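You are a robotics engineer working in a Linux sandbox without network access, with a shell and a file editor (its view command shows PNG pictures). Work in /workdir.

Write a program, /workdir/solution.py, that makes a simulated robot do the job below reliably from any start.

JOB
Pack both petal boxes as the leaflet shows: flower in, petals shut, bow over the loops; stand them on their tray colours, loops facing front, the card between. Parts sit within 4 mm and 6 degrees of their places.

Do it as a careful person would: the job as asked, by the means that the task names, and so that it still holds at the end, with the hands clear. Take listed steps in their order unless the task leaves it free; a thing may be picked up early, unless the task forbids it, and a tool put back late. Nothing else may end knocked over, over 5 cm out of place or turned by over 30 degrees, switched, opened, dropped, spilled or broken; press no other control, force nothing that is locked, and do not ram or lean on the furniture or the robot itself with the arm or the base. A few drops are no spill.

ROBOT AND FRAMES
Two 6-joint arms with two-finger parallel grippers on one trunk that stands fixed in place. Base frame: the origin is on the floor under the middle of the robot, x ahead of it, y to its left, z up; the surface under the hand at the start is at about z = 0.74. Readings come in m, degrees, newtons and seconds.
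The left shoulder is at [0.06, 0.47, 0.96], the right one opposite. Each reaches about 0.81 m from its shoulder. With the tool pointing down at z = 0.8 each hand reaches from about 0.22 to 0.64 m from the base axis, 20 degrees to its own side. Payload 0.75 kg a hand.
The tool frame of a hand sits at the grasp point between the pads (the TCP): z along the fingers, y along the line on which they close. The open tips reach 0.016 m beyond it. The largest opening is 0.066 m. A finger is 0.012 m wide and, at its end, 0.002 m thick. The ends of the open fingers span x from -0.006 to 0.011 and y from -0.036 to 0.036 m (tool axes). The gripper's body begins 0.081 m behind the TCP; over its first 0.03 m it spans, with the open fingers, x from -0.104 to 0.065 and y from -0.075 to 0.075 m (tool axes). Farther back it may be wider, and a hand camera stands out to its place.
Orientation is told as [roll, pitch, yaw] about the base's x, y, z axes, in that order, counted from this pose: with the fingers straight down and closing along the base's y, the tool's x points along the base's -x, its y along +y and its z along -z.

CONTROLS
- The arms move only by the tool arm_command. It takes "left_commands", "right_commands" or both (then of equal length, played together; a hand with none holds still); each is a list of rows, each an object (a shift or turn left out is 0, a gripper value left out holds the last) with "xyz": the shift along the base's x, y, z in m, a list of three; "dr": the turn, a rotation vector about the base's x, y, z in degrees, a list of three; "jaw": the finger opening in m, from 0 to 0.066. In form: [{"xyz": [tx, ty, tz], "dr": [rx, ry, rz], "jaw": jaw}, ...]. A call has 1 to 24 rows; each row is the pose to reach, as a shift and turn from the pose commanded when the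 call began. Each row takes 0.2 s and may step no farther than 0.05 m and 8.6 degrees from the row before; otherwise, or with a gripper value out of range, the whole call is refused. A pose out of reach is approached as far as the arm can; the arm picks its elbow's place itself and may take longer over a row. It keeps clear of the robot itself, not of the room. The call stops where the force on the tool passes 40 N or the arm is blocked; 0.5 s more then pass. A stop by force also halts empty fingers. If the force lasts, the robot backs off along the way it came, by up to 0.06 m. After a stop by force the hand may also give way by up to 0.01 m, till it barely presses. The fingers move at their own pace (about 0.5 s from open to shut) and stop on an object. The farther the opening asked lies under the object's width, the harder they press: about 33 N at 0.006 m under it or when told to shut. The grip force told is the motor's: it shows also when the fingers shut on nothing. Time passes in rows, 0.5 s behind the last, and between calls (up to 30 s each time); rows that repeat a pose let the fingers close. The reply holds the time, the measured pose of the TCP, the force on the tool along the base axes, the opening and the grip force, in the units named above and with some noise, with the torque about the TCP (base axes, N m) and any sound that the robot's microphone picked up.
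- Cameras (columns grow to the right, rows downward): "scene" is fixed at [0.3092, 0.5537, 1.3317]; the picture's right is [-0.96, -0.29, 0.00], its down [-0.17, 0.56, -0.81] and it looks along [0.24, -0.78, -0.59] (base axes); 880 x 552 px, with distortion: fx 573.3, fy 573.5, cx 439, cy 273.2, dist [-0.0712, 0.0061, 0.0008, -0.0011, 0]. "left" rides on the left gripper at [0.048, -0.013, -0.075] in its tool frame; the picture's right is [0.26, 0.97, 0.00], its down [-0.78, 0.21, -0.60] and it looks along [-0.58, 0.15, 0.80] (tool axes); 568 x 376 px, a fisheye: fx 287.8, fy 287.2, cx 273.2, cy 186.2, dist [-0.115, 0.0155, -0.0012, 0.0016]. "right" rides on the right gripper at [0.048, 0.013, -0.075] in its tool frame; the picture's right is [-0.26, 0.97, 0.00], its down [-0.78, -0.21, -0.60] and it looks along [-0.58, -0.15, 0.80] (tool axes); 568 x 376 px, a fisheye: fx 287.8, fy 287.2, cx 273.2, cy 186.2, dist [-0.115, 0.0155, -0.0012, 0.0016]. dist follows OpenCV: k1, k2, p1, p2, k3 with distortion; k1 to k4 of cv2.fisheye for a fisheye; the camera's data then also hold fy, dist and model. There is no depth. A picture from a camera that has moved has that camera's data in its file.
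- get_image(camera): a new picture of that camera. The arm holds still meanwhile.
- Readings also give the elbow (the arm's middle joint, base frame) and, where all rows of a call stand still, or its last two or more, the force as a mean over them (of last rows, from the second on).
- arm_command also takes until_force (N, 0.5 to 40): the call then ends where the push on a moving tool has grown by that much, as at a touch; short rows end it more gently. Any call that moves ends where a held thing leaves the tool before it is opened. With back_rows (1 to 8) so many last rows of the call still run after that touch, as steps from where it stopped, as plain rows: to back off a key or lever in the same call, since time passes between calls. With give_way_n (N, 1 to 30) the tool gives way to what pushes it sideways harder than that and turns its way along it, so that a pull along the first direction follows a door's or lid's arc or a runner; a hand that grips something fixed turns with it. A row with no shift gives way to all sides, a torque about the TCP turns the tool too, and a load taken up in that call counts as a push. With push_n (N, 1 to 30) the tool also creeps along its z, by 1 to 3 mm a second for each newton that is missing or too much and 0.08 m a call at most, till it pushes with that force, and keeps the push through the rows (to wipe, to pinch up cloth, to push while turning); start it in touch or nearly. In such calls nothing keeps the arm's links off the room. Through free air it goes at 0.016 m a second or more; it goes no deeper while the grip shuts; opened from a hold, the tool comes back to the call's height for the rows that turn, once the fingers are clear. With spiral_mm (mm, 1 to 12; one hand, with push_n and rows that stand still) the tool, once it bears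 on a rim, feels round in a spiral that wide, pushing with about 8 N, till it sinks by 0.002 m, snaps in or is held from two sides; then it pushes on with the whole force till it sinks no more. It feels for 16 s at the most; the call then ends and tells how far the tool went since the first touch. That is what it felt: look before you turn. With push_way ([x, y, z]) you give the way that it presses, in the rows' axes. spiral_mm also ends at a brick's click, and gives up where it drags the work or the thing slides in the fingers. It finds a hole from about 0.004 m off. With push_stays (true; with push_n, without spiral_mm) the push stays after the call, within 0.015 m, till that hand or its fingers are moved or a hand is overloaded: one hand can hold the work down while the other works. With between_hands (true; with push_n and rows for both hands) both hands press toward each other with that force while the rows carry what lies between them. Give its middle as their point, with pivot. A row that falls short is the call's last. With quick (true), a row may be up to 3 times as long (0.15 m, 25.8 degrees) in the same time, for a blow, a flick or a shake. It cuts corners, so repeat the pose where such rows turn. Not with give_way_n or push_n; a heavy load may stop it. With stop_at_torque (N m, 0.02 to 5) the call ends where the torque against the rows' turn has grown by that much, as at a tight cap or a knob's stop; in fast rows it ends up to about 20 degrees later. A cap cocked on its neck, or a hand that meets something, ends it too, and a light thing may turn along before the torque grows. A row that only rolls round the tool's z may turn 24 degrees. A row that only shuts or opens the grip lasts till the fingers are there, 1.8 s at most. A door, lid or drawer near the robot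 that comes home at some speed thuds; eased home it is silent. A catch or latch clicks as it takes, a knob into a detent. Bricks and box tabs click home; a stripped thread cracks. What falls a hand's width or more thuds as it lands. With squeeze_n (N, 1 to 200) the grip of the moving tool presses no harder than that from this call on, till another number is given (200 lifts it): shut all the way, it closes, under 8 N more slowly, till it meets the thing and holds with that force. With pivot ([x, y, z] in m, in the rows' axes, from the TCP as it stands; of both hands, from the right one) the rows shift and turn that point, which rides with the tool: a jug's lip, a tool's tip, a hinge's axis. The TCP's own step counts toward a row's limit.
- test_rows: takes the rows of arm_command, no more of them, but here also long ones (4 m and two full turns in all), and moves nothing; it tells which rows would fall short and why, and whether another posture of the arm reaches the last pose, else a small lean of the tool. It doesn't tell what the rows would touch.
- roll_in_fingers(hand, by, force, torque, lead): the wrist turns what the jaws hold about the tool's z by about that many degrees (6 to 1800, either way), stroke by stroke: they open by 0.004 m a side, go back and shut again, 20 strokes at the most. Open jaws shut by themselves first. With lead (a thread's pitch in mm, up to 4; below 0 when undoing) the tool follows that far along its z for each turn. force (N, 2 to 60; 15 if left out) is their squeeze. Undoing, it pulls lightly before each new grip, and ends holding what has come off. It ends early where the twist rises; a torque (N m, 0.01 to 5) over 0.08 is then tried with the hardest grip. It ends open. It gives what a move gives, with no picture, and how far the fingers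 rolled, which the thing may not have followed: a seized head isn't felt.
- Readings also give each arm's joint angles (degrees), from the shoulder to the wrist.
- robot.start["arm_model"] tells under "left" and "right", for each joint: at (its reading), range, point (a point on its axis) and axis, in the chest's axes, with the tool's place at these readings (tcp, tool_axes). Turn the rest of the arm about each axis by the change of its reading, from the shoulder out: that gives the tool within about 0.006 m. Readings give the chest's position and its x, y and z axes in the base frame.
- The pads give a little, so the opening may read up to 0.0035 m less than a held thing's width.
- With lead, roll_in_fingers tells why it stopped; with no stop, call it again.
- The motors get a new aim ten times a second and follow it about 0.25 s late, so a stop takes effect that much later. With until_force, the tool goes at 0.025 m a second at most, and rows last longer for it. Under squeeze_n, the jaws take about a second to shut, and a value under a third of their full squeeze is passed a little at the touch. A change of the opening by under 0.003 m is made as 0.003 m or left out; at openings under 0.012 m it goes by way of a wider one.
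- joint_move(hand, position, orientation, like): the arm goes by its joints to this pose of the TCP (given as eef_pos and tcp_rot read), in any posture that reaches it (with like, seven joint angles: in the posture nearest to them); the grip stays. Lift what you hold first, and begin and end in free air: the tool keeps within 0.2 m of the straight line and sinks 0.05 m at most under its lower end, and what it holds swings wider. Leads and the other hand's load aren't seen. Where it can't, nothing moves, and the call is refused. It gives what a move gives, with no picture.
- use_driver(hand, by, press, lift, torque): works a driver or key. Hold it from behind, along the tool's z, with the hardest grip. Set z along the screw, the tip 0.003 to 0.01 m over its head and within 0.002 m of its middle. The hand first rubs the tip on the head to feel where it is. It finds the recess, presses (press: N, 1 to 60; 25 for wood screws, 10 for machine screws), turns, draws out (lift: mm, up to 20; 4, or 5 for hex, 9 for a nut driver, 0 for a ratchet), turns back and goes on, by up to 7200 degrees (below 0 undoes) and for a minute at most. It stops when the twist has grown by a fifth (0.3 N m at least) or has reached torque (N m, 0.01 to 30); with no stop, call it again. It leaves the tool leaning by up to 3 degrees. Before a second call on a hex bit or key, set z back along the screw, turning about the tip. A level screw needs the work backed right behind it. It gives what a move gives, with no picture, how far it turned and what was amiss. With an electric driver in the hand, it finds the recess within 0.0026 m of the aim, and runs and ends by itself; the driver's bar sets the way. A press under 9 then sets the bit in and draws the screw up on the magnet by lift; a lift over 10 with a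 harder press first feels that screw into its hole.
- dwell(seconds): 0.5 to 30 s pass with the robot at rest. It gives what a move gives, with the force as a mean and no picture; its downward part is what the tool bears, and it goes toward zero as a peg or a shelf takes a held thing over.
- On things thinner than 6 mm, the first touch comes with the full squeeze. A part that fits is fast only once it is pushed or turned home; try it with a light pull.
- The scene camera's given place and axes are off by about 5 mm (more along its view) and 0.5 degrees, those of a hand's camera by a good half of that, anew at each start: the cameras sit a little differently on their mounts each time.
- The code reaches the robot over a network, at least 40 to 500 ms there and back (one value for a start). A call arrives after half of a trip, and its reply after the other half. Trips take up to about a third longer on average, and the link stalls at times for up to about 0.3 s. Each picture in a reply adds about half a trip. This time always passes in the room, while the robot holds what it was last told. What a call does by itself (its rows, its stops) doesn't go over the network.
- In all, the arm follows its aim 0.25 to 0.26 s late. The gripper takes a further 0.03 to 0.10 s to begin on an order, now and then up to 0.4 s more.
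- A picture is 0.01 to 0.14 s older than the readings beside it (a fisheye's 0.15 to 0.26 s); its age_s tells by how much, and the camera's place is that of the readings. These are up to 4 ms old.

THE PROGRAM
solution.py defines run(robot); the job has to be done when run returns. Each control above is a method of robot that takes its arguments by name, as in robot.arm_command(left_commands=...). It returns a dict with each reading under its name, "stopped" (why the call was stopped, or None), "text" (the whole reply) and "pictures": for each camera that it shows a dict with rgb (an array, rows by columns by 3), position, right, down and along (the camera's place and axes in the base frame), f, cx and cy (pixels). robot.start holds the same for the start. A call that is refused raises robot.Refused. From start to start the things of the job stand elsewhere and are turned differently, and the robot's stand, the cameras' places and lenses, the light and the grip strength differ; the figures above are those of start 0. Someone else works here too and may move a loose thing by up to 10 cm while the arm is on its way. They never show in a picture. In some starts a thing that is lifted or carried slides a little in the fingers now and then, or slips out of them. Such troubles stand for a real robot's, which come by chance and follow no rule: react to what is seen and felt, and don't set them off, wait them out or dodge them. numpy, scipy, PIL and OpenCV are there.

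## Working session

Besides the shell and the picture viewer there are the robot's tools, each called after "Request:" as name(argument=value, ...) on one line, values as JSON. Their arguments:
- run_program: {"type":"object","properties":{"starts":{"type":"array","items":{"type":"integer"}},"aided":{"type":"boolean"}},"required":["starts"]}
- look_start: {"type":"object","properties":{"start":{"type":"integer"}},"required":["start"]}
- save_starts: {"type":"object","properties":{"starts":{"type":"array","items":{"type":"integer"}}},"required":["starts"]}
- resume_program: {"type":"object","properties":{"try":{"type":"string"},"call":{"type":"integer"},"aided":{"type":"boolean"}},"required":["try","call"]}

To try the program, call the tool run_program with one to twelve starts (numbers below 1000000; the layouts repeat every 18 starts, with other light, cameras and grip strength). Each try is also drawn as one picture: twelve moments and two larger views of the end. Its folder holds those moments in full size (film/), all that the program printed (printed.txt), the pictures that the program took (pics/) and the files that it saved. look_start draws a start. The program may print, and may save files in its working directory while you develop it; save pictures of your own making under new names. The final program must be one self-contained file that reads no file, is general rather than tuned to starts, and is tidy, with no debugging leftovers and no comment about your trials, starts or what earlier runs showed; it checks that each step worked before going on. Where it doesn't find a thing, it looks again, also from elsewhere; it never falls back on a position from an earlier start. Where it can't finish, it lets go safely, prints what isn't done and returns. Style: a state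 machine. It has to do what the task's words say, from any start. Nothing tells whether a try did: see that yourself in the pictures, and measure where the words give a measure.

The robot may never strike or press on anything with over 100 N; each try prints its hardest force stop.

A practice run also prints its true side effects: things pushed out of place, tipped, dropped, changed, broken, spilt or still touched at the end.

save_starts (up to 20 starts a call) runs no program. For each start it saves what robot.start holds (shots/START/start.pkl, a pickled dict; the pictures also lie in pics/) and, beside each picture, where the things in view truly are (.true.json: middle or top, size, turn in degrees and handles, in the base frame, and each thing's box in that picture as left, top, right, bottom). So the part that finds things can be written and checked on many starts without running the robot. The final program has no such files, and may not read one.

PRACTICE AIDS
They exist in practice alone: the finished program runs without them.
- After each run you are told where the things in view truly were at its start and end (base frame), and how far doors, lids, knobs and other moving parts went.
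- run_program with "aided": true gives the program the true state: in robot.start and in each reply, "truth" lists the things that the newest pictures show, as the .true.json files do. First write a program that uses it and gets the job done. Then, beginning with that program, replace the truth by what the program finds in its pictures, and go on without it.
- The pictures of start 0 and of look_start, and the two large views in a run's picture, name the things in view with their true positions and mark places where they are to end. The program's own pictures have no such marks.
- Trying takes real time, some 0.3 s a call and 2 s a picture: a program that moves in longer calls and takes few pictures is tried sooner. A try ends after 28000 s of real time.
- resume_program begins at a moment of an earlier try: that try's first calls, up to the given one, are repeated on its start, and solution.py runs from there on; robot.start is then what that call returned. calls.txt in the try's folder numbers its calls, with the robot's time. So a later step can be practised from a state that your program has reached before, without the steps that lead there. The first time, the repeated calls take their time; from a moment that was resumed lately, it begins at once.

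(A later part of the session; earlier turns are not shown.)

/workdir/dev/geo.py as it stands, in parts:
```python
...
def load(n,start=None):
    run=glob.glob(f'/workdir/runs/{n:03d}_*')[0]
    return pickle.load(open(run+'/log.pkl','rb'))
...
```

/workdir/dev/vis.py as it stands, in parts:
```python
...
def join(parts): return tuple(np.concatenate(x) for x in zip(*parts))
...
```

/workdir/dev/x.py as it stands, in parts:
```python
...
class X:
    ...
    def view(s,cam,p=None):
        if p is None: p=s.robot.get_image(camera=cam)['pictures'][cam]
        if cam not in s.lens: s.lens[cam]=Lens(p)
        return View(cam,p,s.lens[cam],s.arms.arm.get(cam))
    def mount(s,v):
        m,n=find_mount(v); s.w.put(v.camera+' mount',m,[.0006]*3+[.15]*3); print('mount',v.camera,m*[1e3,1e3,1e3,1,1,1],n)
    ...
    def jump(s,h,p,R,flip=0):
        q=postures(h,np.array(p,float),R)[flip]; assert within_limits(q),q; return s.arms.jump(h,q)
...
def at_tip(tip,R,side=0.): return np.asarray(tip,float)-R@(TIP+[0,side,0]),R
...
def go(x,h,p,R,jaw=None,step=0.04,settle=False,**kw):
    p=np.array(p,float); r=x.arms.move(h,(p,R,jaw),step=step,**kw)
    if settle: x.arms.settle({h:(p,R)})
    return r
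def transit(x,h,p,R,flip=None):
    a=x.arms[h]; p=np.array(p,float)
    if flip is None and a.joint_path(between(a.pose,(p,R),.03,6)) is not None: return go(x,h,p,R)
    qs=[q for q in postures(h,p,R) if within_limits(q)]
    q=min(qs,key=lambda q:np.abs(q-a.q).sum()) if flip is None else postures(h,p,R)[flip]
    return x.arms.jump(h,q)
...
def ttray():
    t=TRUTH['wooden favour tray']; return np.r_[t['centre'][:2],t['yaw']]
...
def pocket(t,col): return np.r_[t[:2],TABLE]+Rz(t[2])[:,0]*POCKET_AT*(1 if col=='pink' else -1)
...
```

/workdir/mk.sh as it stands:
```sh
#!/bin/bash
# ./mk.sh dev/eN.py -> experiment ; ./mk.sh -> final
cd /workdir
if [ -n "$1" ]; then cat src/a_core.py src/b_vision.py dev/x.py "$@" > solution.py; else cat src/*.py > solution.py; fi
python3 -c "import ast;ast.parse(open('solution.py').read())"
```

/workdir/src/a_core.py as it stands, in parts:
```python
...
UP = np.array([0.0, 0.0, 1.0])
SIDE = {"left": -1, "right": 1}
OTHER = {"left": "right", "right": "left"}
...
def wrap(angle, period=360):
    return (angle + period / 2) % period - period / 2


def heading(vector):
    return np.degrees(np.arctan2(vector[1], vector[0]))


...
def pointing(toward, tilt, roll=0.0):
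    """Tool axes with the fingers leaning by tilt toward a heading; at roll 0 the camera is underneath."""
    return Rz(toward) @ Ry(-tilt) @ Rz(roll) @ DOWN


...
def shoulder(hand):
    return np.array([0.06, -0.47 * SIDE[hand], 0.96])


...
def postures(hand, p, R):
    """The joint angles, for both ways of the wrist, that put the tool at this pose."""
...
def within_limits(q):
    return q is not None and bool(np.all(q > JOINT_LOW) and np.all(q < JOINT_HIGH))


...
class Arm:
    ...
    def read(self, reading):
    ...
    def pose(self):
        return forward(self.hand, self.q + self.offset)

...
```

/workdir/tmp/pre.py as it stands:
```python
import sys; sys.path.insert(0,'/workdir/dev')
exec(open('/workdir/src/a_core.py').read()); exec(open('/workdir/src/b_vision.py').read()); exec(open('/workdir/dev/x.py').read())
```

```bash
cd /workdir
cat tmp/lay.py; python3 - <<'E'
exec(open('/workdir/tmp/pre.py').read())
lay=pickle.load(open('tmp/lay.pkl','rb'))
print(type(lay), list(lay[0].keys()) if isinstance(lay[0],dict) else lay[0][:3])
E
```

```text
import json,glob,pickle
exec(open('src/a_core.py').read()+open('src/b_vision.py').read())
import sys; sys.path[:0]=['dev']; from sheet import sheet
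LAY={}
ims=[]
for s in range(18):
    T={}; bows=[]
    for f in glob.glob(f'shots/{s}/pics/*.true.json'):
        d=json.load(open(f))
        for t in (d if isinstance(d,list) else d.get('things',d)):
            if t['name']=='ribbon bow':
                if all(np.linalg.norm(np.subtract(b['centre'],t['centre']))>.01 for b in bows): bows.append(t)
            else: T[t['name']]=t
    for i,b in enumerate(bows): T['bow%d'%i]=b
    LAY[s]=T
    im=np.full((230,380,3),235,np.uint8); f=lambda P:np.int32(np.stack([190-P[...,1]*360,270-P[...,0]*360],-1)*8)
    def dr(q,c):
        for x in f(q): cv2.fillConvexPoly(im,x,c,16,3)
    cv2.line(im,(0,int(270-.2*360)),(380,int(270-.2*360)),(0,0,0),1); cv2.circle(im,(190,int(270-.36*360)),2,(0,0,255),-1)
    for n,t in T.items():
        c=np.array(t['centre'])
        if 'favour box' in n: dr(box_shape(np.r_[c[:2],t['yaw'],c[2],[72]*4])[0],(140,200,140) if 'green' in n else (200,160,240))
        elif 'bow' in n: dr(bow_shape(np.r_[c[:2],t['yaw'],c[2]])[0],(0,120,0))
        elif 'wax' in n: cv2.circle(im,tuple(f(c)//8),7,(0,200,220) if 'rose' in n else (160,0,100),-1)
        elif 'tray' in n:
            dr((rectangle(.1325,.041,0,1)[None,:4])@Rz(t['yaw']).T+c,(120,170,210))
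            for k,col in((-1,(0,120,0)),(1,(120,0,200))): dr((rectangle(.03,.03,0,1)[None,:4]+[k*.09,0,0])@Rz(t['yaw']).T+c,col)
        elif 'card' in n: dr((rectangle(.05,.022,0,1)[None,:4])@Rz(t['yaw']).T+c,(120,170,210)); dr((rectangle(.035,.002,0,1)[None,:4])@Rz(t['yaw']).T+c,(0,0,0))
    cv2.putText(im,str(s),(4,18),0,.6,(0,0,0),2); cv2.rectangle(im,(0,0),(379,229),(0,0,0),1); ims.append(im)
sheet(ims,4); pickle.dump(LAY,open('tmp/lay.pkl','wb'))
<class 'dict'> ['wooden favour tray', 'green favour box', 'yellow wax rose', 'pink favour box', 'purple wax peony', 'greeting card', 'green box left petal', 'green box front loop petal', 'green box back loop petal', 'green box right petal', 'pink box right petal', 'pink box back loop petal', 'pink box front loop petal', 'pink box left petal', 'bow0', 'bow1']
```

```bash
cd /workdir; python3 tmp/lay.py; cat > tmp/r1.py <<'E'
exec(open('/workdir/tmp/pre.py').read())
lay=pickle.load(open('tmp/lay.pkl','rb'))
def ok(h,tip,R):
    return any(within_limits(q) and q[1]<64 and q[2]>36 for q in postures(h,*at_tip(tip,R)))
def minlean(tip,hd):
    for t in range(0,80,3):
        for h in SIDE:
            for s in (0,180):
                if ok(h,tip,pointing(hd+s,t)): return h[0]+str(t)
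    return '--'
def free(tip):
    for t in range(0,80,3):
        for h in SIDE:
            if ok(h,tip,pointing(heading(tip-shoulder(h)),t)): return h[0]+str(t)
for s,T in lay.items():
    t=T['wooden favour tray']; v=np.r_[t['centre'][:2],t['yaw']]; out=[]
    for c in('green','pink'):
        P=pocket(v,c)+UP*.028; out.append('%4s %4s %4s'%(free(P),minlean(P,v[2]+90),minlean(P,v[2])))
    S=np.r_[v[:2],.79]; cd=T.get('greeting card')
    print('%2d'%s,v,'|',' | '.join(out),'| slot',free(S),minlean(S,v[2]),'| card',(cd['centre'][:2],cd['yaw'],minlean(np.r_[cd['centre'][:2],.79],cd['yaw'])) if cd else None)
E
python3 tmp/r1.py
```

```text
 0 [  0.56  -0.15 -61.  ] |   r6   r6  l39 |   r3   r3   r0 | slot r3 r0 | card ([0.631, -0.399], -58.0, 'r0')
 1 [  0.49  -0.03 -88.  ] |   l3   l3   l3 |   r0   r0   r0 | slot r9 r12 | card ([0.415, -0.261], -78.0, 'r0')
 2 [  0.49  -0.03 -90.  ] |   l3   l6   l6 |   r0   r0   r0 | slot r9 r12 | card ([0.477, -0.262], -110.0, 'r0')
 3 [  0.49  -0.02 -95.  ] |   l3   l6   l6 |   r0   r0   r0 | slot r12 r15 | card ([0.512, -0.321], -96.0, 'r0')
 4 [  0.52  -0.05 -96.  ] |  l15  l18  l27 |   r0   r0   r0 | slot r12 r15 | card ([0.541, -0.324], -104.0, 'r0')
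 5 [  0.49  -0.02 -86.  ] |   l0   l0   l0 |   r0   r0   r0 | slot r12 r15 | card ([0.479, -0.275], -95.0, 'r0')
 6 [  0.54  -0.06 -84.  ] |  l18  l30  l24 |   r0   r0   r0 | slot r12 r21 | card ([0.622, -0.273], -97.0, 'r6')
 7 [  0.5   -0.04 -91.  ] |   l9   l9  l12 |   r0   r0   r0 | slot r9 r12 | card ([0.491, -0.292], -113.0, 'r0')
 8 [  0.56  -0.06 -94.  ] |  l24  l33   -- |   r0   r0   r0 | slot r18 r24 | card ([0.52, -0.277], -76.0, 'r0')
 9 [  0.51  -0.   -80.  ] |   l0   l0   l0 |   r6   r6   r6 | slot l18 l24 | card ([0.519, -0.218], -95.0, 'r0')
10 [   0.57   -0.06 -103.  ] |  l33  l39   -- |   r3   r0   r0 | slot r21 r27 | card ([0.652, -0.321], -62.0, '--')
11 [ 0.5   0.01 76.  ] |   r0   r0   r0 |   l3   l3   l6 | slot l15 r21 | card ([0.518, -0.306], -90.0, 'r0')
12 [  0.49  -0.02 -90.  ] |   l0   l0   l0 |   r0   r0   r0 | slot r12 r15 | card ([0.461, -0.27], -85.0, 'r0')
13 [  0.47  -0.05 -81.  ] |   l0   l0   l0 |   r0   r0   r0 | slot r3 r0 | card ([0.433, -0.258], -92.0, 'r0')
14 [  0.48  -0.05 -82.  ] |   l3   l3   l3 |   r0   r0   r0 | slot r3 r3 | card ([0.521, -0.344], -87.0, 'r0')
15 [  0.59  -0.03 -90.  ] |  l27  l36   -- |  r15  r18  r36 | slot r30 -- | card ([0.584, -0.302], -111.0, 'r0')
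16 [  0.58   0.02 -82.  ] |  l12  l15  l15 |  r27  r30   -- | slot l30 l51 | card ([0.661, -0.297], -116.0, 'r18')
17 [  0.49  -0.04 -93.  ] |   l6   l9   l9 |   r0   r0   r0 | slot r9 r9 | card ([0.49, -0.323], -98.0, 'r0')
```

View /workdir/tmp/s.png

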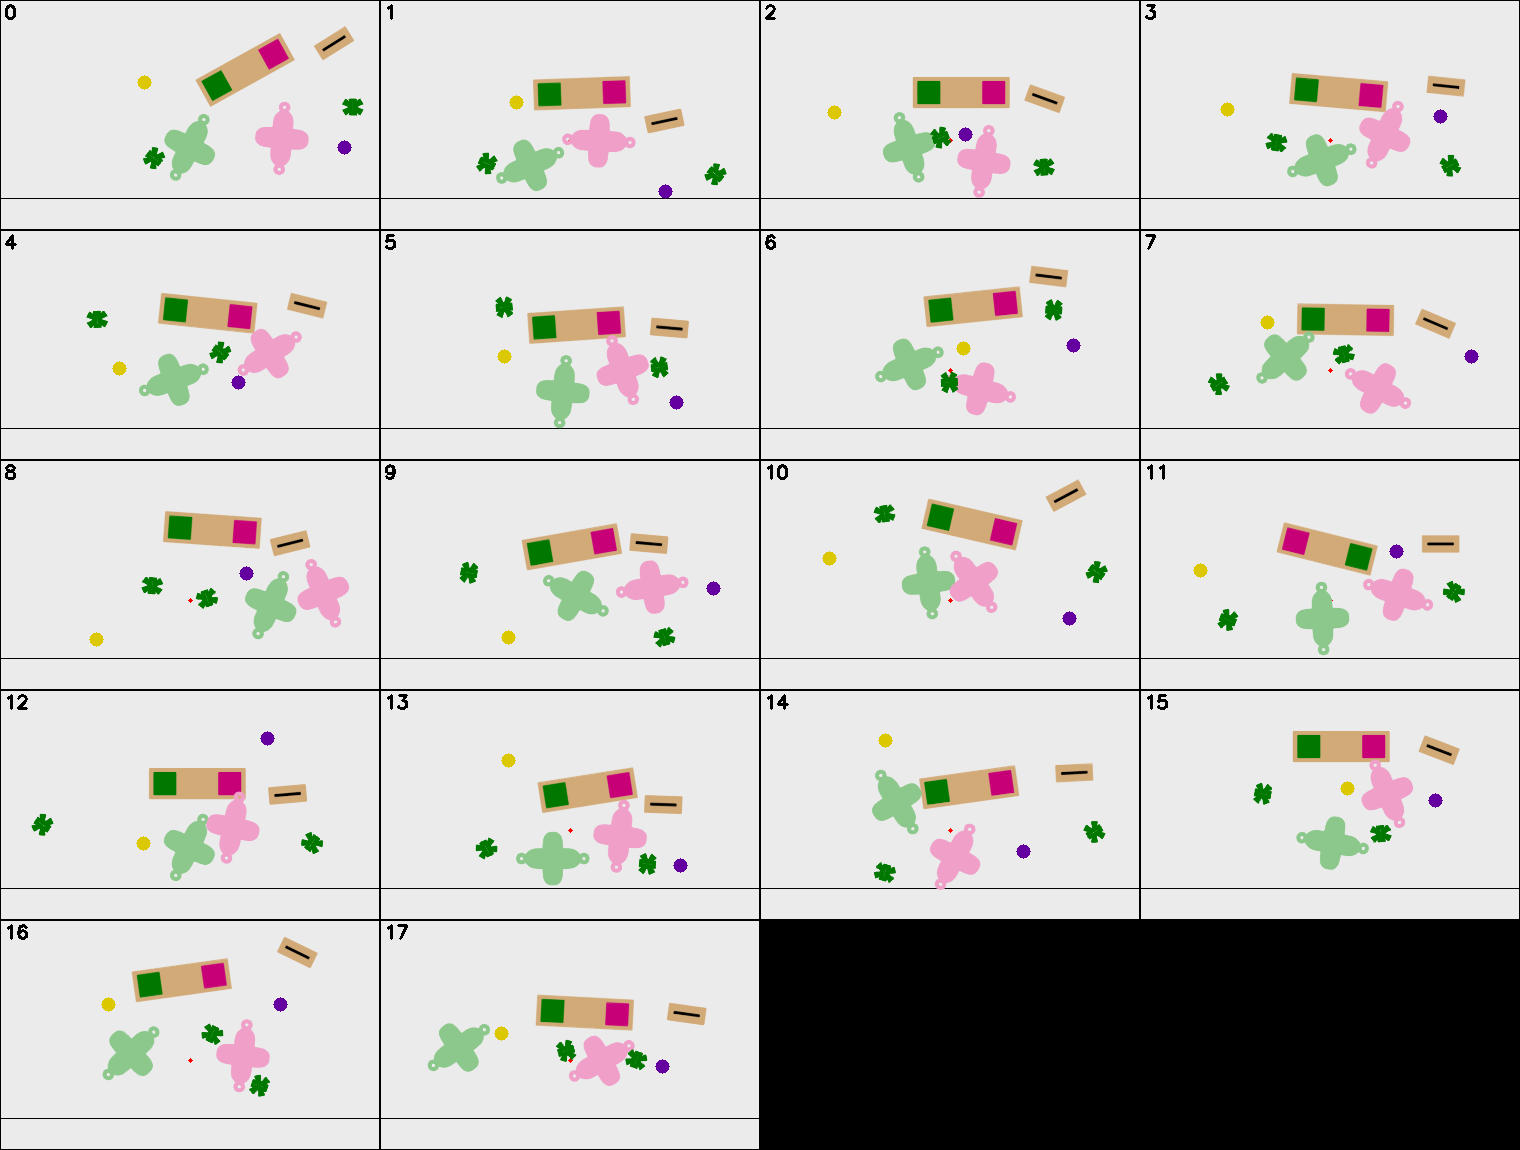

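```bash
cd /workdir
cat > dev/e25.py <<'E'
def main(x):
    A=x.arms
    for h in SIDE: x.mount(x.view(h,x.robot.start['pictures'][h]))
    for h,s in SIDE.items(): x.jump(h,[.25,-.42*s,1.05],pointing(0,0))
    x.view('scene')
    for h,s in SIDE.items():
        for p,R in (([.26,-.25*s,1.03],pointing(0,-8)),([.39,-.22*s,1.02],pointing(10*s,0)),([.53,-.25*s,1.02],pointing(0,8))):
            transit(x,h,*at_tip(p,R)); x.view(h)
        transit(x,h,[.25,-.42*s,1.05],pointing(0,0))
    def close(c,d,hds,tilts=(0,10,20,30,40)):
        c=np.array(c)
        for t in tilts:
            for h in sorted(SIDE,key=lambda h:np.linalg.norm(c-shoulder(h))):
                for hd in hds:
                    b=heading(c-shoulder(h)); R=pointing(b,t,0 if hd is None else wrap(b-hd)); p,R=at_tip(c-R[:,2]*d,R)
                    if any(within_limits(q) for q in postures(h,p,R)[:1]):
                        o=OTHER[h]
                        if abs(A[o].pose[0][1])<.4: transit(x,o,A[o].pose[0]*[1,1,0]+[0,0,.95],A[o].pose[1]); transit(x,o,[.25,-.42*SIDE[o],1.05],pointing(0,0))
                        if A[h].pose[0][2]<.9: transit(x,h,A[h].pose[0]*[1,1,0]+[0,0,.92],A[h].pose[1])
                        transit(x,h,p*[1,1,0]+[0,0,max(p[2],.92)],R,flip=0); go(x,h,p,R); x.view(h); return
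    C=lambda n:TRUTH[n]['centre']
    t=ttray(); cy=TRUTH['greeting card']['yaw']
    for n in('yellow wax rose','purple wax peony'): close(C(n),.07,[None])
    close(C('greeting card'),.09,[cy+90]); close(C('greeting card'),.07,[cy+180,cy])
    close(pocket(t,'pink'),.1,[None]); close(np.r_[t[:2],.758],.07,[None]); close(pocket(t,'green'),.1,[None])
E
./mk.sh dev/e25.py
```

```text
(no output)
```

Request:
run_program(starts=[6,10,11,16], aided=true)

```text
start 6: the program crashed; ended at 33 s after 29 calls; force stops 0; side effects: none; picture: runs/025_start6/film.png
truly, at the start (base frame, m): wooden favour tray middle [0.538, -0.063, 0.749], turned -84.0 degrees; green favour box middle [0.378, 0.114, 0.74], turned -67.0 degrees; yellow wax rose middle [0.42, -0.038, 0.755], turned -23.0 degrees; ribbon bow middle [0.328, 0.003, 0.746], turned -176.0 degrees; pink favour box middle [0.31, -0.083, 0.74], turned -105.0 degrees; purple wax peony middle [0.429, -0.343, 0.75], turned 62.0 degrees; ribbon bow middle [0.529, -0.287, 0.746], turned -4.0 degrees; greeting card middle [0.622, -0.273, 0.773], turned -97.0 degrees; green box right petal middle [0.331, 0.094, 0.752], turned to 72.2 degrees (shut 0.0, open 70.0); green box back loop petal middle [0.4, 0.062, 0.757], turned to 72.1 degrees (shut 0.0, open 70.0); green box front loop petal middle [0.355, 0.166, 0.757], turned to 72.1 degrees (shut 0.0, open 70.0); pink box front loop petal middle [0.324, -0.028, 0.757], turned to 72.1 degrees (shut 0.0, open 70.0); green box left petal middle [0.424, 0.134, 0.752], turned to 72.2 degrees (shut 0.0, open 70.0); pink box back loop petal middle [0.295, -0.138, 0.757], turned to 72.1 degrees (shut 0.0, open 70.0); pink box right petal middle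 [0.261, -0.07, 0.752], turned to 72.2 degrees (shut 0.0, open 70.0); pink box left petal middle [0.358, -0.096, 0.752], turned to 72.2 degrees (shut 0.0, open 70.0)
truly, at the end (base frame, m): wooden favour tray middle [0.538, -0.063, 0.749], turned -84.0 degrees; green favour box middle [0.378, 0.114, 0.74], turned -67.0 degrees; yellow wax rose middle [0.42, -0.038, 0.755], turned -23.0 degrees; ribbon bow middle [0.328, 0.003, 0.746], turned -176.0 degrees; pink favour box middle [0.31, -0.083, 0.74], turned -105.0 degrees; purple wax peony middle [0.429, -0.343, 0.75], turned 62.0 degrees; ribbon bow middle [0.529, -0.287, 0.746], turned -4.0 degrees; greeting card middle [0.622, -0.273, 0.773], turned -97.0 degrees; card holder middle [0.622, -0.273, 0.75], turned -97.0 degrees; favour box leaflet middle [0.794, -0.156, 0.873], turned -90.0 degrees; brass finial middle [0.289, 0.53, 0.755], turned -90.0 degrees; green wax tablet middle [0.409, 0.525, 0.785], turned -90.0 degrees; pink box left petal middle [0.358, -0.096, 0.752], turned to 72.2 degrees (shut 0.0, open 70.0); yellow wax tablet middle [0.409, 0.605, 0.785], turned -90.0 degrees; pink wax tablet middle [0.489, 0.525, 0.785], turned -90.0 degrees; pink box back loop petal middle [0.295, -0.138, 0.757], turned to 72.1 degrees (shut 0.0, open 70.0)
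truly, parts that move: green box right petal turns from 0 (shut) to 70 (open) degrees: 72.2 at the start, 72.2 to 72.2 on the way, 72.2 at the end; green box back loop petal turns from 0 (shut) to 70 (open) degrees: 72.1 at the start, 72.1 to 72.1 on the way, 72.1 at the end; green box front loop petal turns from 0 (shut) to 70 (open) degrees: 72.1 at the start, 72.1 to 72.1 on the way, 72.1 at the end; pink box front loop petal turns from 0 (shut) to 70 (open) degrees: 72.1 at the start, 72.1 to 72.1 on the way, 72.1 at the end; green box left petal turns from 0 (shut) to 70 (open) degrees: 72.2 at the start, 72.2 to 72.2 on the way, 72.2 at the end; pink box back loop petal turns from 0 (shut) to 70 (open) degrees: 72.1 at the start, 72.1 to 72.1 on the way, 72.1 at the end; pink box right petal turns from 0 (shut) to 70 (open) degrees: 72.2 at the start, 72.2 to 72.2 on the way, 72.2 at the end; pink box left petal turns from 0 (shut) to 70 (open) degrees: 72.2 at the start, 72.2 to 72.2 on the way, 72.2 at the end
mount left [-2.79  0.86  2.51  0.12 -0.02 -0.16] 73
mount right [ 5.01 -1.14 -6.67 -0.11  0.02  0.24] 72
Traceback (most recent call last):
  File "solution.py", line 734, in run
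    try: main(x)
         ~~~~^^^
  File "solution.py", line 778, in main
    close(C('greeting card'),.09,[cy+90]); close(C('greeting card'),.07,[cy+180,cy])
                                           ~~~~~^^^^^^^^^^^^^^^^^^^^^^^^^^^^^^^^^^^^
  File "solution.py", line 774, in close
    transit(x,h,p*[1,1,0]+[0,0,max(p[2],.92)],R,flip=0); go(x,h,p,R); x.view(h); return
    ~~~~~~~^^^^^^^^^^^^^^^^^^^^^^^^^^^^^^^^^^^^^^^^^^^^
  File "solution.py", line 710, in transit
    q=min(qs,key=lambda q:np.abs(q-a.q).sum()) if flip is None else postures(h,p,R)[flip]
                                                                    ~~~~~~~~~~~~~~~^^^^^^
IndexError: list index out of range

start 10: the program crashed; ended at 50 s after 34 calls; force stops 0; side effects: none; picture: runs/025_start10/film.png
truly, at the start (base frame, m): wooden favour tray middle [0.572, -0.06, 0.749], turned -103.0 degrees; green favour box middle [0.41, 0.061, 0.74], turned -173.0 degrees; yellow wax rose middle [0.477, 0.335, 0.755], turned -32.0 degrees; ribbon bow middle [0.602, 0.183, 0.746], turned -80.0 degrees; pink favour box middle [0.413, -0.065, 0.74], turned -145.0 degrees; purple wax peony middle [0.31, -0.331, 0.75], turned 143.0 degrees; ribbon bow middle [0.44, -0.406, 0.746], turned 143.0 degrees; greeting card middle [0.652, -0.321, 0.773], turned -62.0 degrees; pink box back loop petal middle [0.366, -0.098, 0.757], turned to 72.1 degrees (shut 0.0, open 70.0); green box back loop petal middle [0.354, 0.054, 0.757], turned to 72.1 degrees (shut 0.0, open 70.0); green box right petal middle [0.404, 0.111, 0.752], turned to 72.2 degrees (shut 0.0, open 70.0); pink box left petal middle [0.442, -0.107, 0.752], turned to 72.2 degrees (shut 0.0, open 70.0); pink box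 right petal middle [0.384, -0.024, 0.752], turned to 72.2 degrees (shut 0.0, open 70.0); green box left petal middle [0.416, 0.011, 0.752], turned to 72.2 degrees (shut 0.0, open 70.0); green box front loop petal middle [0.466, 0.068, 0.757], turned to 72.1 degrees (shut 0.0, open 70.0); pink box front loop petal middle [0.46, -0.033, 0.757], turned to 72.1 degrees (shut 0.0, open 70.0)
truly, at the end (base frame, m): wooden favour tray middle [0.572, -0.06, 0.749], turned -103.0 degrees; green favour box middle [0.41, 0.061, 0.74], turned -173.0 degrees; yellow wax rose middle [0.477, 0.335, 0.755], turned -32.0 degrees; ribbon bow middle [0.602, 0.183, 0.746], turned -80.0 degrees; pink favour box middle [0.413, -0.065, 0.74], turned -145.0 degrees; purple wax peony middle [0.31, -0.331, 0.75], turned 143.0 degrees; ribbon bow middle [0.44, -0.406, 0.746], turned 143.0 degrees; greeting card middle [0.652, -0.321, 0.773], turned -62.0 degrees; card holder middle [0.652, -0.321, 0.75], turned -62.0 degrees; pink box left petal middle [0.442, -0.107, 0.752], turned to 72.2 degrees (shut 0.0, open 70.0); green wax tablet middle [0.409, 0.575, 0.785], turned -90.0 degrees; pink box front loop petal middle [0.46, -0.033, 0.757], turned to 72.1 degrees (shut 0.0, open 70.0); pink wax tablet middle [0.489, 0.575, 0.785], turned -90.0 degrees; pink box back loop petal middle [0.366, -0.098, 0.757], turned to 72.1 degrees (shut 0.0, open 70.0); tablet holder middle [0.449, 0.615, 0.75], turned -90.0 degrees; favour box leaflet middle [0.765, 0.051, 0.873], turned -93.0 degrees
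truly, parts that move: pink box back loop petal turns from 0 (shut) to 70 (open) degrees: 72.1 at the start, 72.1 to 72.1 on the way, 72.1 at the end; green box back loop petal turns from 0 (shut) to 70 (open) degrees: 72.1 at the start, 72.1 to 72.1 on the way, 72.1 at the end; green box right petal turns from 0 (shut) to 70 (open) degrees: 72.2 at the start, 72.2 to 72.2 on the way, 72.2 at the end; pink box left petal turns from 0 (shut) to 70 (open) degrees: 72.2 at the start, 72.2 to 72.2 on the way, 72.2 at the end; pink box right petal turns from 0 (shut) to 70 (open) degrees: 72.2 at the start, 72.2 to 72.2 on the way, 72.2 at the end; green box left petal turns from 0 (shut) to 70 (open) degrees: 72.2 at the start, 72.2 to 72.2 on the way, 72.2 at the end; green box front loop petal turns from 0 (shut) to 70 (open) degrees: 72.1 at the start, 72.1 to 72.1 on the way, 72.1 at the end; pink box front loop petal turns from 0 (shut) to 70 (open) degrees: 72.1 at the start, 72.1 to 72.1 on the way, 72.1 at the end
mount left [-0.54 -0.72  1.82  0.26  0.04 -0.36] 74
mount right [ 2.86 -0.43 -4.21 -0.21  0.05  0.31] 70
Traceback (most recent call last):
  File "solution.py", line 734, in run
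    try: main(x)
         ~~~~^^^
  File "solution.py", line 779, in main
    close(pocket(t,'pink'),.1,[None]); close(np.r_[t[:2],.758],.07,[None]); close(pocket(t,'green'),.1,[None])
    ~~~~~^^^^^^^^^^^^^^^^^^^^^^^^^^^^
  File "solution.py", line 774, in close
    transit(x,h,p*[1,1,0]+[0,0,max(p[2],.92)],R,flip=0); go(x,h,p,R); x.view(h); return
    ~~~~~~~^^^^^^^^^^^^^^^^^^^^^^^^^^^^^^^^^^^^^^^^^^^^
  File "solution.py", line 710, in transit
    q=min(qs,key=lambda q:np.abs(q-a.q).sum()) if flip is None else postures(h,p,R)[flip]
                                                                    ~~~~~~~~~~~~~~~^^^^^^
IndexError: list index out of range

start 11: the program crashed; ended at 55 s after 39 calls; force stops 0; side effects: none; picture: runs/025_start11/film.png
truly, at the start (base frame, m): wooden favour tray middle [0.504, 0.009, 0.749], turned 76.0 degrees; green favour box middle [0.311, 0.022, 0.74], turned -178.0 degrees; yellow wax rose middle [0.442, 0.359, 0.755], turned 98.0 degrees; ribbon bow middle [0.307, 0.285, 0.746], turned 158.0 degrees; pink favour box middle [0.377, -0.188, 0.74], turned -109.0 degrees; purple wax peony middle [0.497, -0.184, 0.75], turned 145.0 degrees; ribbon bow middle [0.385, -0.343, 0.746], turned -123.0 degrees; greeting card middle [0.518, -0.306, 0.773], turned -90.0 degrees; green box right petal middle [0.309, 0.072, 0.752], turned to 72.2 degrees (shut 0.0, open 70.0); green box front loop petal middle [0.368, 0.024, 0.757], turned to 72.1 degrees (shut 0.0, open 70.0); pink box right petal middle [0.329, -0.172, 0.752], turned to 72.2 degrees (shut 0.0, open 70.0); pink box front loop petal middle [0.395, -0.135, 0.757], turned to 72.1 degrees (shut 0.0, open 70.0); pink box back loop petal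 middle [0.358, -0.242, 0.757], turned to 72.1 degrees (shut 0.0, open 70.0); pink box left petal middle [0.424, -0.205, 0.752], turned to 72.2 degrees (shut 0.0, open 70.0); green box left petal middle [0.313, -0.028, 0.752], turned to 72.2 degrees (shut 0.0, open 70.0); green box back loop petal middle [0.254, 0.02, 0.757], turned to 72.1 degrees (shut 0.0, open 70.0)
truly, at the end (base frame, m): wooden favour tray middle [0.504, 0.009, 0.749], turned 76.0 degrees; green favour box middle [0.311, 0.022, 0.74], turned -178.0 degrees; yellow wax rose middle [0.442, 0.359, 0.755], turned 98.0 degrees; ribbon bow middle [0.307, 0.285, 0.746], turned 158.0 degrees; pink favour box middle [0.377, -0.188, 0.74], turned -109.0 degrees; ribbon bow middle [0.385, -0.343, 0.746], turned -123.0 degrees; greeting card middle [0.518, -0.306, 0.773], turned -90.0 degrees; green box front loop petal middle [0.368, 0.024, 0.757], turned to 72.1 degrees (shut 0.0, open 70.0); favour box leaflet middle [0.716, 0.003, 0.873], turned -93.0 degrees; green box right petal middle [0.309, 0.072, 0.752], turned to 72.2 degrees (shut 0.0, open 70.0); green box left petal middle [0.313, -0.028, 0.752], turned to 72.2 degrees (shut 0.0, open 70.0); pink box front loop petal middle [0.395, -0.135, 0.757], turned to 72.1 degrees (shut 0.0, open 70.0); green box back loop petal middle [0.254, 0.02, 0.757], turned to 72.1 degrees (shut 0.0, open 70.0); pink box back loop petal middle [0.358, -0.242, 0.757], turned to 72.1 degrees (shut 0.0, open 70.0); pink box left petal middle [0.424, -0.205, 0.752], turned to 72.2 degrees (shut 0.0, open 70.0); pink box right petal middle [0.329, -0.172, 0.752], turned to 72.2 degrees (shut 0.0, open 70.0)
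truly, parts that move: green box right petal turns from 0 (shut) to 70 (open) degrees: 72.2 at the start, 72.2 to 72.2 on the way, 72.2 at the end; green box front loop petal turns from 0 (shut) to 70 (open) degrees: 72.1 at the start, 72.1 to 72.1 on the way, 72.1 at the end; pink box right petal turns from 0 (shut) to 70 (open) degrees: 72.2 at the start, 72.2 to 72.2 on the way, 72.2 at the end; pink box front loop petal turns from 0 (shut) to 70 (open) degrees: 72.1 at the start, 72.1 to 72.1 on the way, 72.1 at the end; pink box back loop petal turns from 0 (shut) to 70 (open) degrees: 72.1 at the start, 72.1 to 72.1 on the way, 72.1 at the end; pink box left petal turns from 0 (shut) to 70 (open) degrees: 72.2 at the start, 72.2 to 72.2 on the way, 72.2 at the end; green box left petal turns from 0 (shut) to 70 (open) degrees: 72.2 at the start, 72.2 to 72.2 on the way, 72.2 at the end; green box back loop petal turns from 0 (shut) to 70 (open) degrees: 72.1 at the start, 72.1 to 72.1 on the way, 72.1 at the end
mount left [-4.77  2.7   6.56  0.12 -0.13 -0.23] 67
mount right [ 2.82  1.14  0.11 -0.1   0.11  0.08] 70
Traceback (most recent call last):
  File "solution.py", line 734, in run
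    try: main(x)
         ~~~~^^^
  File "solution.py", line 779, in main
    close(pocket(t,'pink'),.1,[None]); close(np.r_[t[:2],.758],.07,[None]); close(pocket(t,'green'),.1,[None])
                                       ~~~~~^^^^^^^^^^^^^^^^^^^^^^^^^^^^^^
  File "solution.py", line 774, in close
    transit(x,h,p*[1,1,0]+[0,0,max(p[2],.92)],R,flip=0); go(x,h,p,R); x.view(h); return
    ~~~~~~~^^^^^^^^^^^^^^^^^^^^^^^^^^^^^^^^^^^^^^^^^^^^
  File "solution.py", line 710, in transit
    q=min(qs,key=lambda q:np.abs(q-a.q).sum()) if flip is None else postures(h,p,R)[flip]
                                                                    ~~~~~~~~~~~~~~~^^^^^^
IndexError: list index out of range

start 16: the program crashed; ended at 56 s after 39 calls; force stops 0; side effects: none; picture: runs/025_start16/film.png
truly, at the start (base frame, m): wooden favour tray middle [0.584, 0.024, 0.749], turned -82.0 degrees; green favour box middle [0.381, 0.165, 0.74], turned 133.0 degrees; yellow wax rose middle [0.514, 0.226, 0.755], turned 72.0 degrees; ribbon bow middle [0.434, -0.061, 0.746], turned 64.0 degrees; pink favour box middle [0.374, -0.146, 0.74], turned 173.0 degrees; purple wax peony middle [0.516, -0.251, 0.75], turned 112.0 degrees; ribbon bow middle [0.291, -0.192, 0.746], turned -21.0 degrees; greeting card middle [0.661, -0.297, 0.773], turned -116.0 degrees; green box back loop petal middle [0.343, 0.207, 0.757], turned to 72.1 degrees (shut 0.0, open 70.0); green box front loop petal middle [0.419, 0.123, 0.757], turned to 72.1 degrees (shut 0.0, open 70.0); green box right petal middle [0.418, 0.199, 0.752], turned to 72.2 degrees (shut 0.0, open 70.0); green box left petal middle [0.344, 0.131, 0.752], turned to 72.2 degrees (shut 0.0, open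 70.0); pink box back loop petal middle [0.318, -0.139, 0.757], turned to 72.1 degrees (shut 0.0, open 70.0); pink box left petal middle [0.367, -0.196, 0.752], turned to 72.2 degrees (shut 0.0, open 70.0); pink box right petal middle [0.38, -0.096, 0.752], turned to 72.2 degrees (shut 0.0, open 70.0); pink box front loop petal middle [0.43, -0.153, 0.757], turned to 72.1 degrees (shut 0.0, open 70.0)
truly, at the end (base frame, m): wooden favour tray middle [0.584, 0.024, 0.749], turned -82.0 degrees; green favour box middle [0.381, 0.165, 0.74], turned 133.0 degrees; yellow wax rose middle [0.514, 0.226, 0.755], turned 72.0 degrees; ribbon bow middle [0.434, -0.061, 0.746], turned 64.0 degrees; pink favour box middle [0.374, -0.146, 0.74], turned 173.0 degrees; purple wax peony middle [0.516, -0.251, 0.75], turned 112.0 degrees; ribbon bow middle [0.291, -0.192, 0.746], turned -21.0 degrees; greeting card middle [0.661, -0.297, 0.773], turned -116.0 degrees; green box back loop petal middle [0.343, 0.207, 0.757], turned to 72.1 degrees (shut 0.0, open 70.0); pink box left petal middle [0.367, -0.196, 0.752], turned to 72.2 degrees (shut 0.0, open 70.0); green box right petal middle [0.418, 0.199, 0.752], turned to 72.2 degrees (shut 0.0, open 70.0); pink box back loop petal middle [0.318, -0.139, 0.757], turned to 72.1 degrees (shut 0.0, open 70.0); green box left petal middle [0.344, 0.131, 0.752], turned to 72.2 degrees (shut 0.0, open 70.0); pink box front loop petal middle [0.43, -0.153, 0.757], turned to 72.1 degrees (shut 0.0, open 70.0)
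truly, parts that move: green box back loop petal turns from 0 (shut) to 70 (open) degrees: 72.1 at the start, 72.1 to 72.1 on the way, 72.1 at the end; green box front loop petal turns from 0 (shut) to 70 (open) degrees: 72.1 at the start, 72.1 to 72.1 on the way, 72.1 at the end; green box right petal turns from 0 (shut) to 70 (open) degrees: 72.2 at the start, 72.2 to 72.2 on the way, 72.2 at the end; green box left petal turns from 0 (shut) to 70 (open) degrees: 72.2 at the start, 72.2 to 72.2 on the way, 72.2 at the end; pink box back loop petal turns from 0 (shut) to 70 (open) degrees: 72.1 at the start, 72.1 to 72.1 on the way, 72.1 at the end; pink box left petal turns from 0 (shut) to 70 (open) degrees: 72.2 at the start, 72.2 to 72.2 on the way, 72.2 at the end; pink box right petal turns from 0 (shut) to 70 (open) degrees: 72.2 at the start, 72.2 to 72.2 on the way, 72.2 at the end; pink box front loop petal turns from 0 (shut) to 70 (open) degrees: 72.1 at the start, 72.1 to 72.1 on the way, 72.1 at the end
mount left [-2.46  3.43  0.16 -0.31 -0.07  0.16] 73
mount right [-2.35  0.23  1.94 -0.25 -0.21  0.32] 68
Traceback (most recent call last):
  File "solution.py", line 734, in run
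    try: main(x)
         ~~~~^^^
  File "solution.py", line 779, in main
    close(pocket(t,'pink'),.1,[None]); close(np.r_[t[:2],.758],.07,[None]); close(pocket(t,'green'),.1,[None])
                                       ~~~~~^^^^^^^^^^^^^^^^^^^^^^^^^^^^^^
  File "solution.py", line 774, in close
    transit(x,h,p*[1,1,0]+[0,0,max(p[2],.92)],R,flip=0); go(x,h,p,R); x.view(h); return
    ~~~~~~~^^^^^^^^^^^^^^^^^^^^^^^^^^^^^^^^^^^^^^^^^^^^
  File "solution.py", line 710, in transit
    q=min(qs,key=lambda q:np.abs(q-a.q).sum()) if flip is None else postures(h,p,R)[flip]
                                                                    ~~~~~~~~~~~~~~~^^^^^^
IndexError: list index out of range
```

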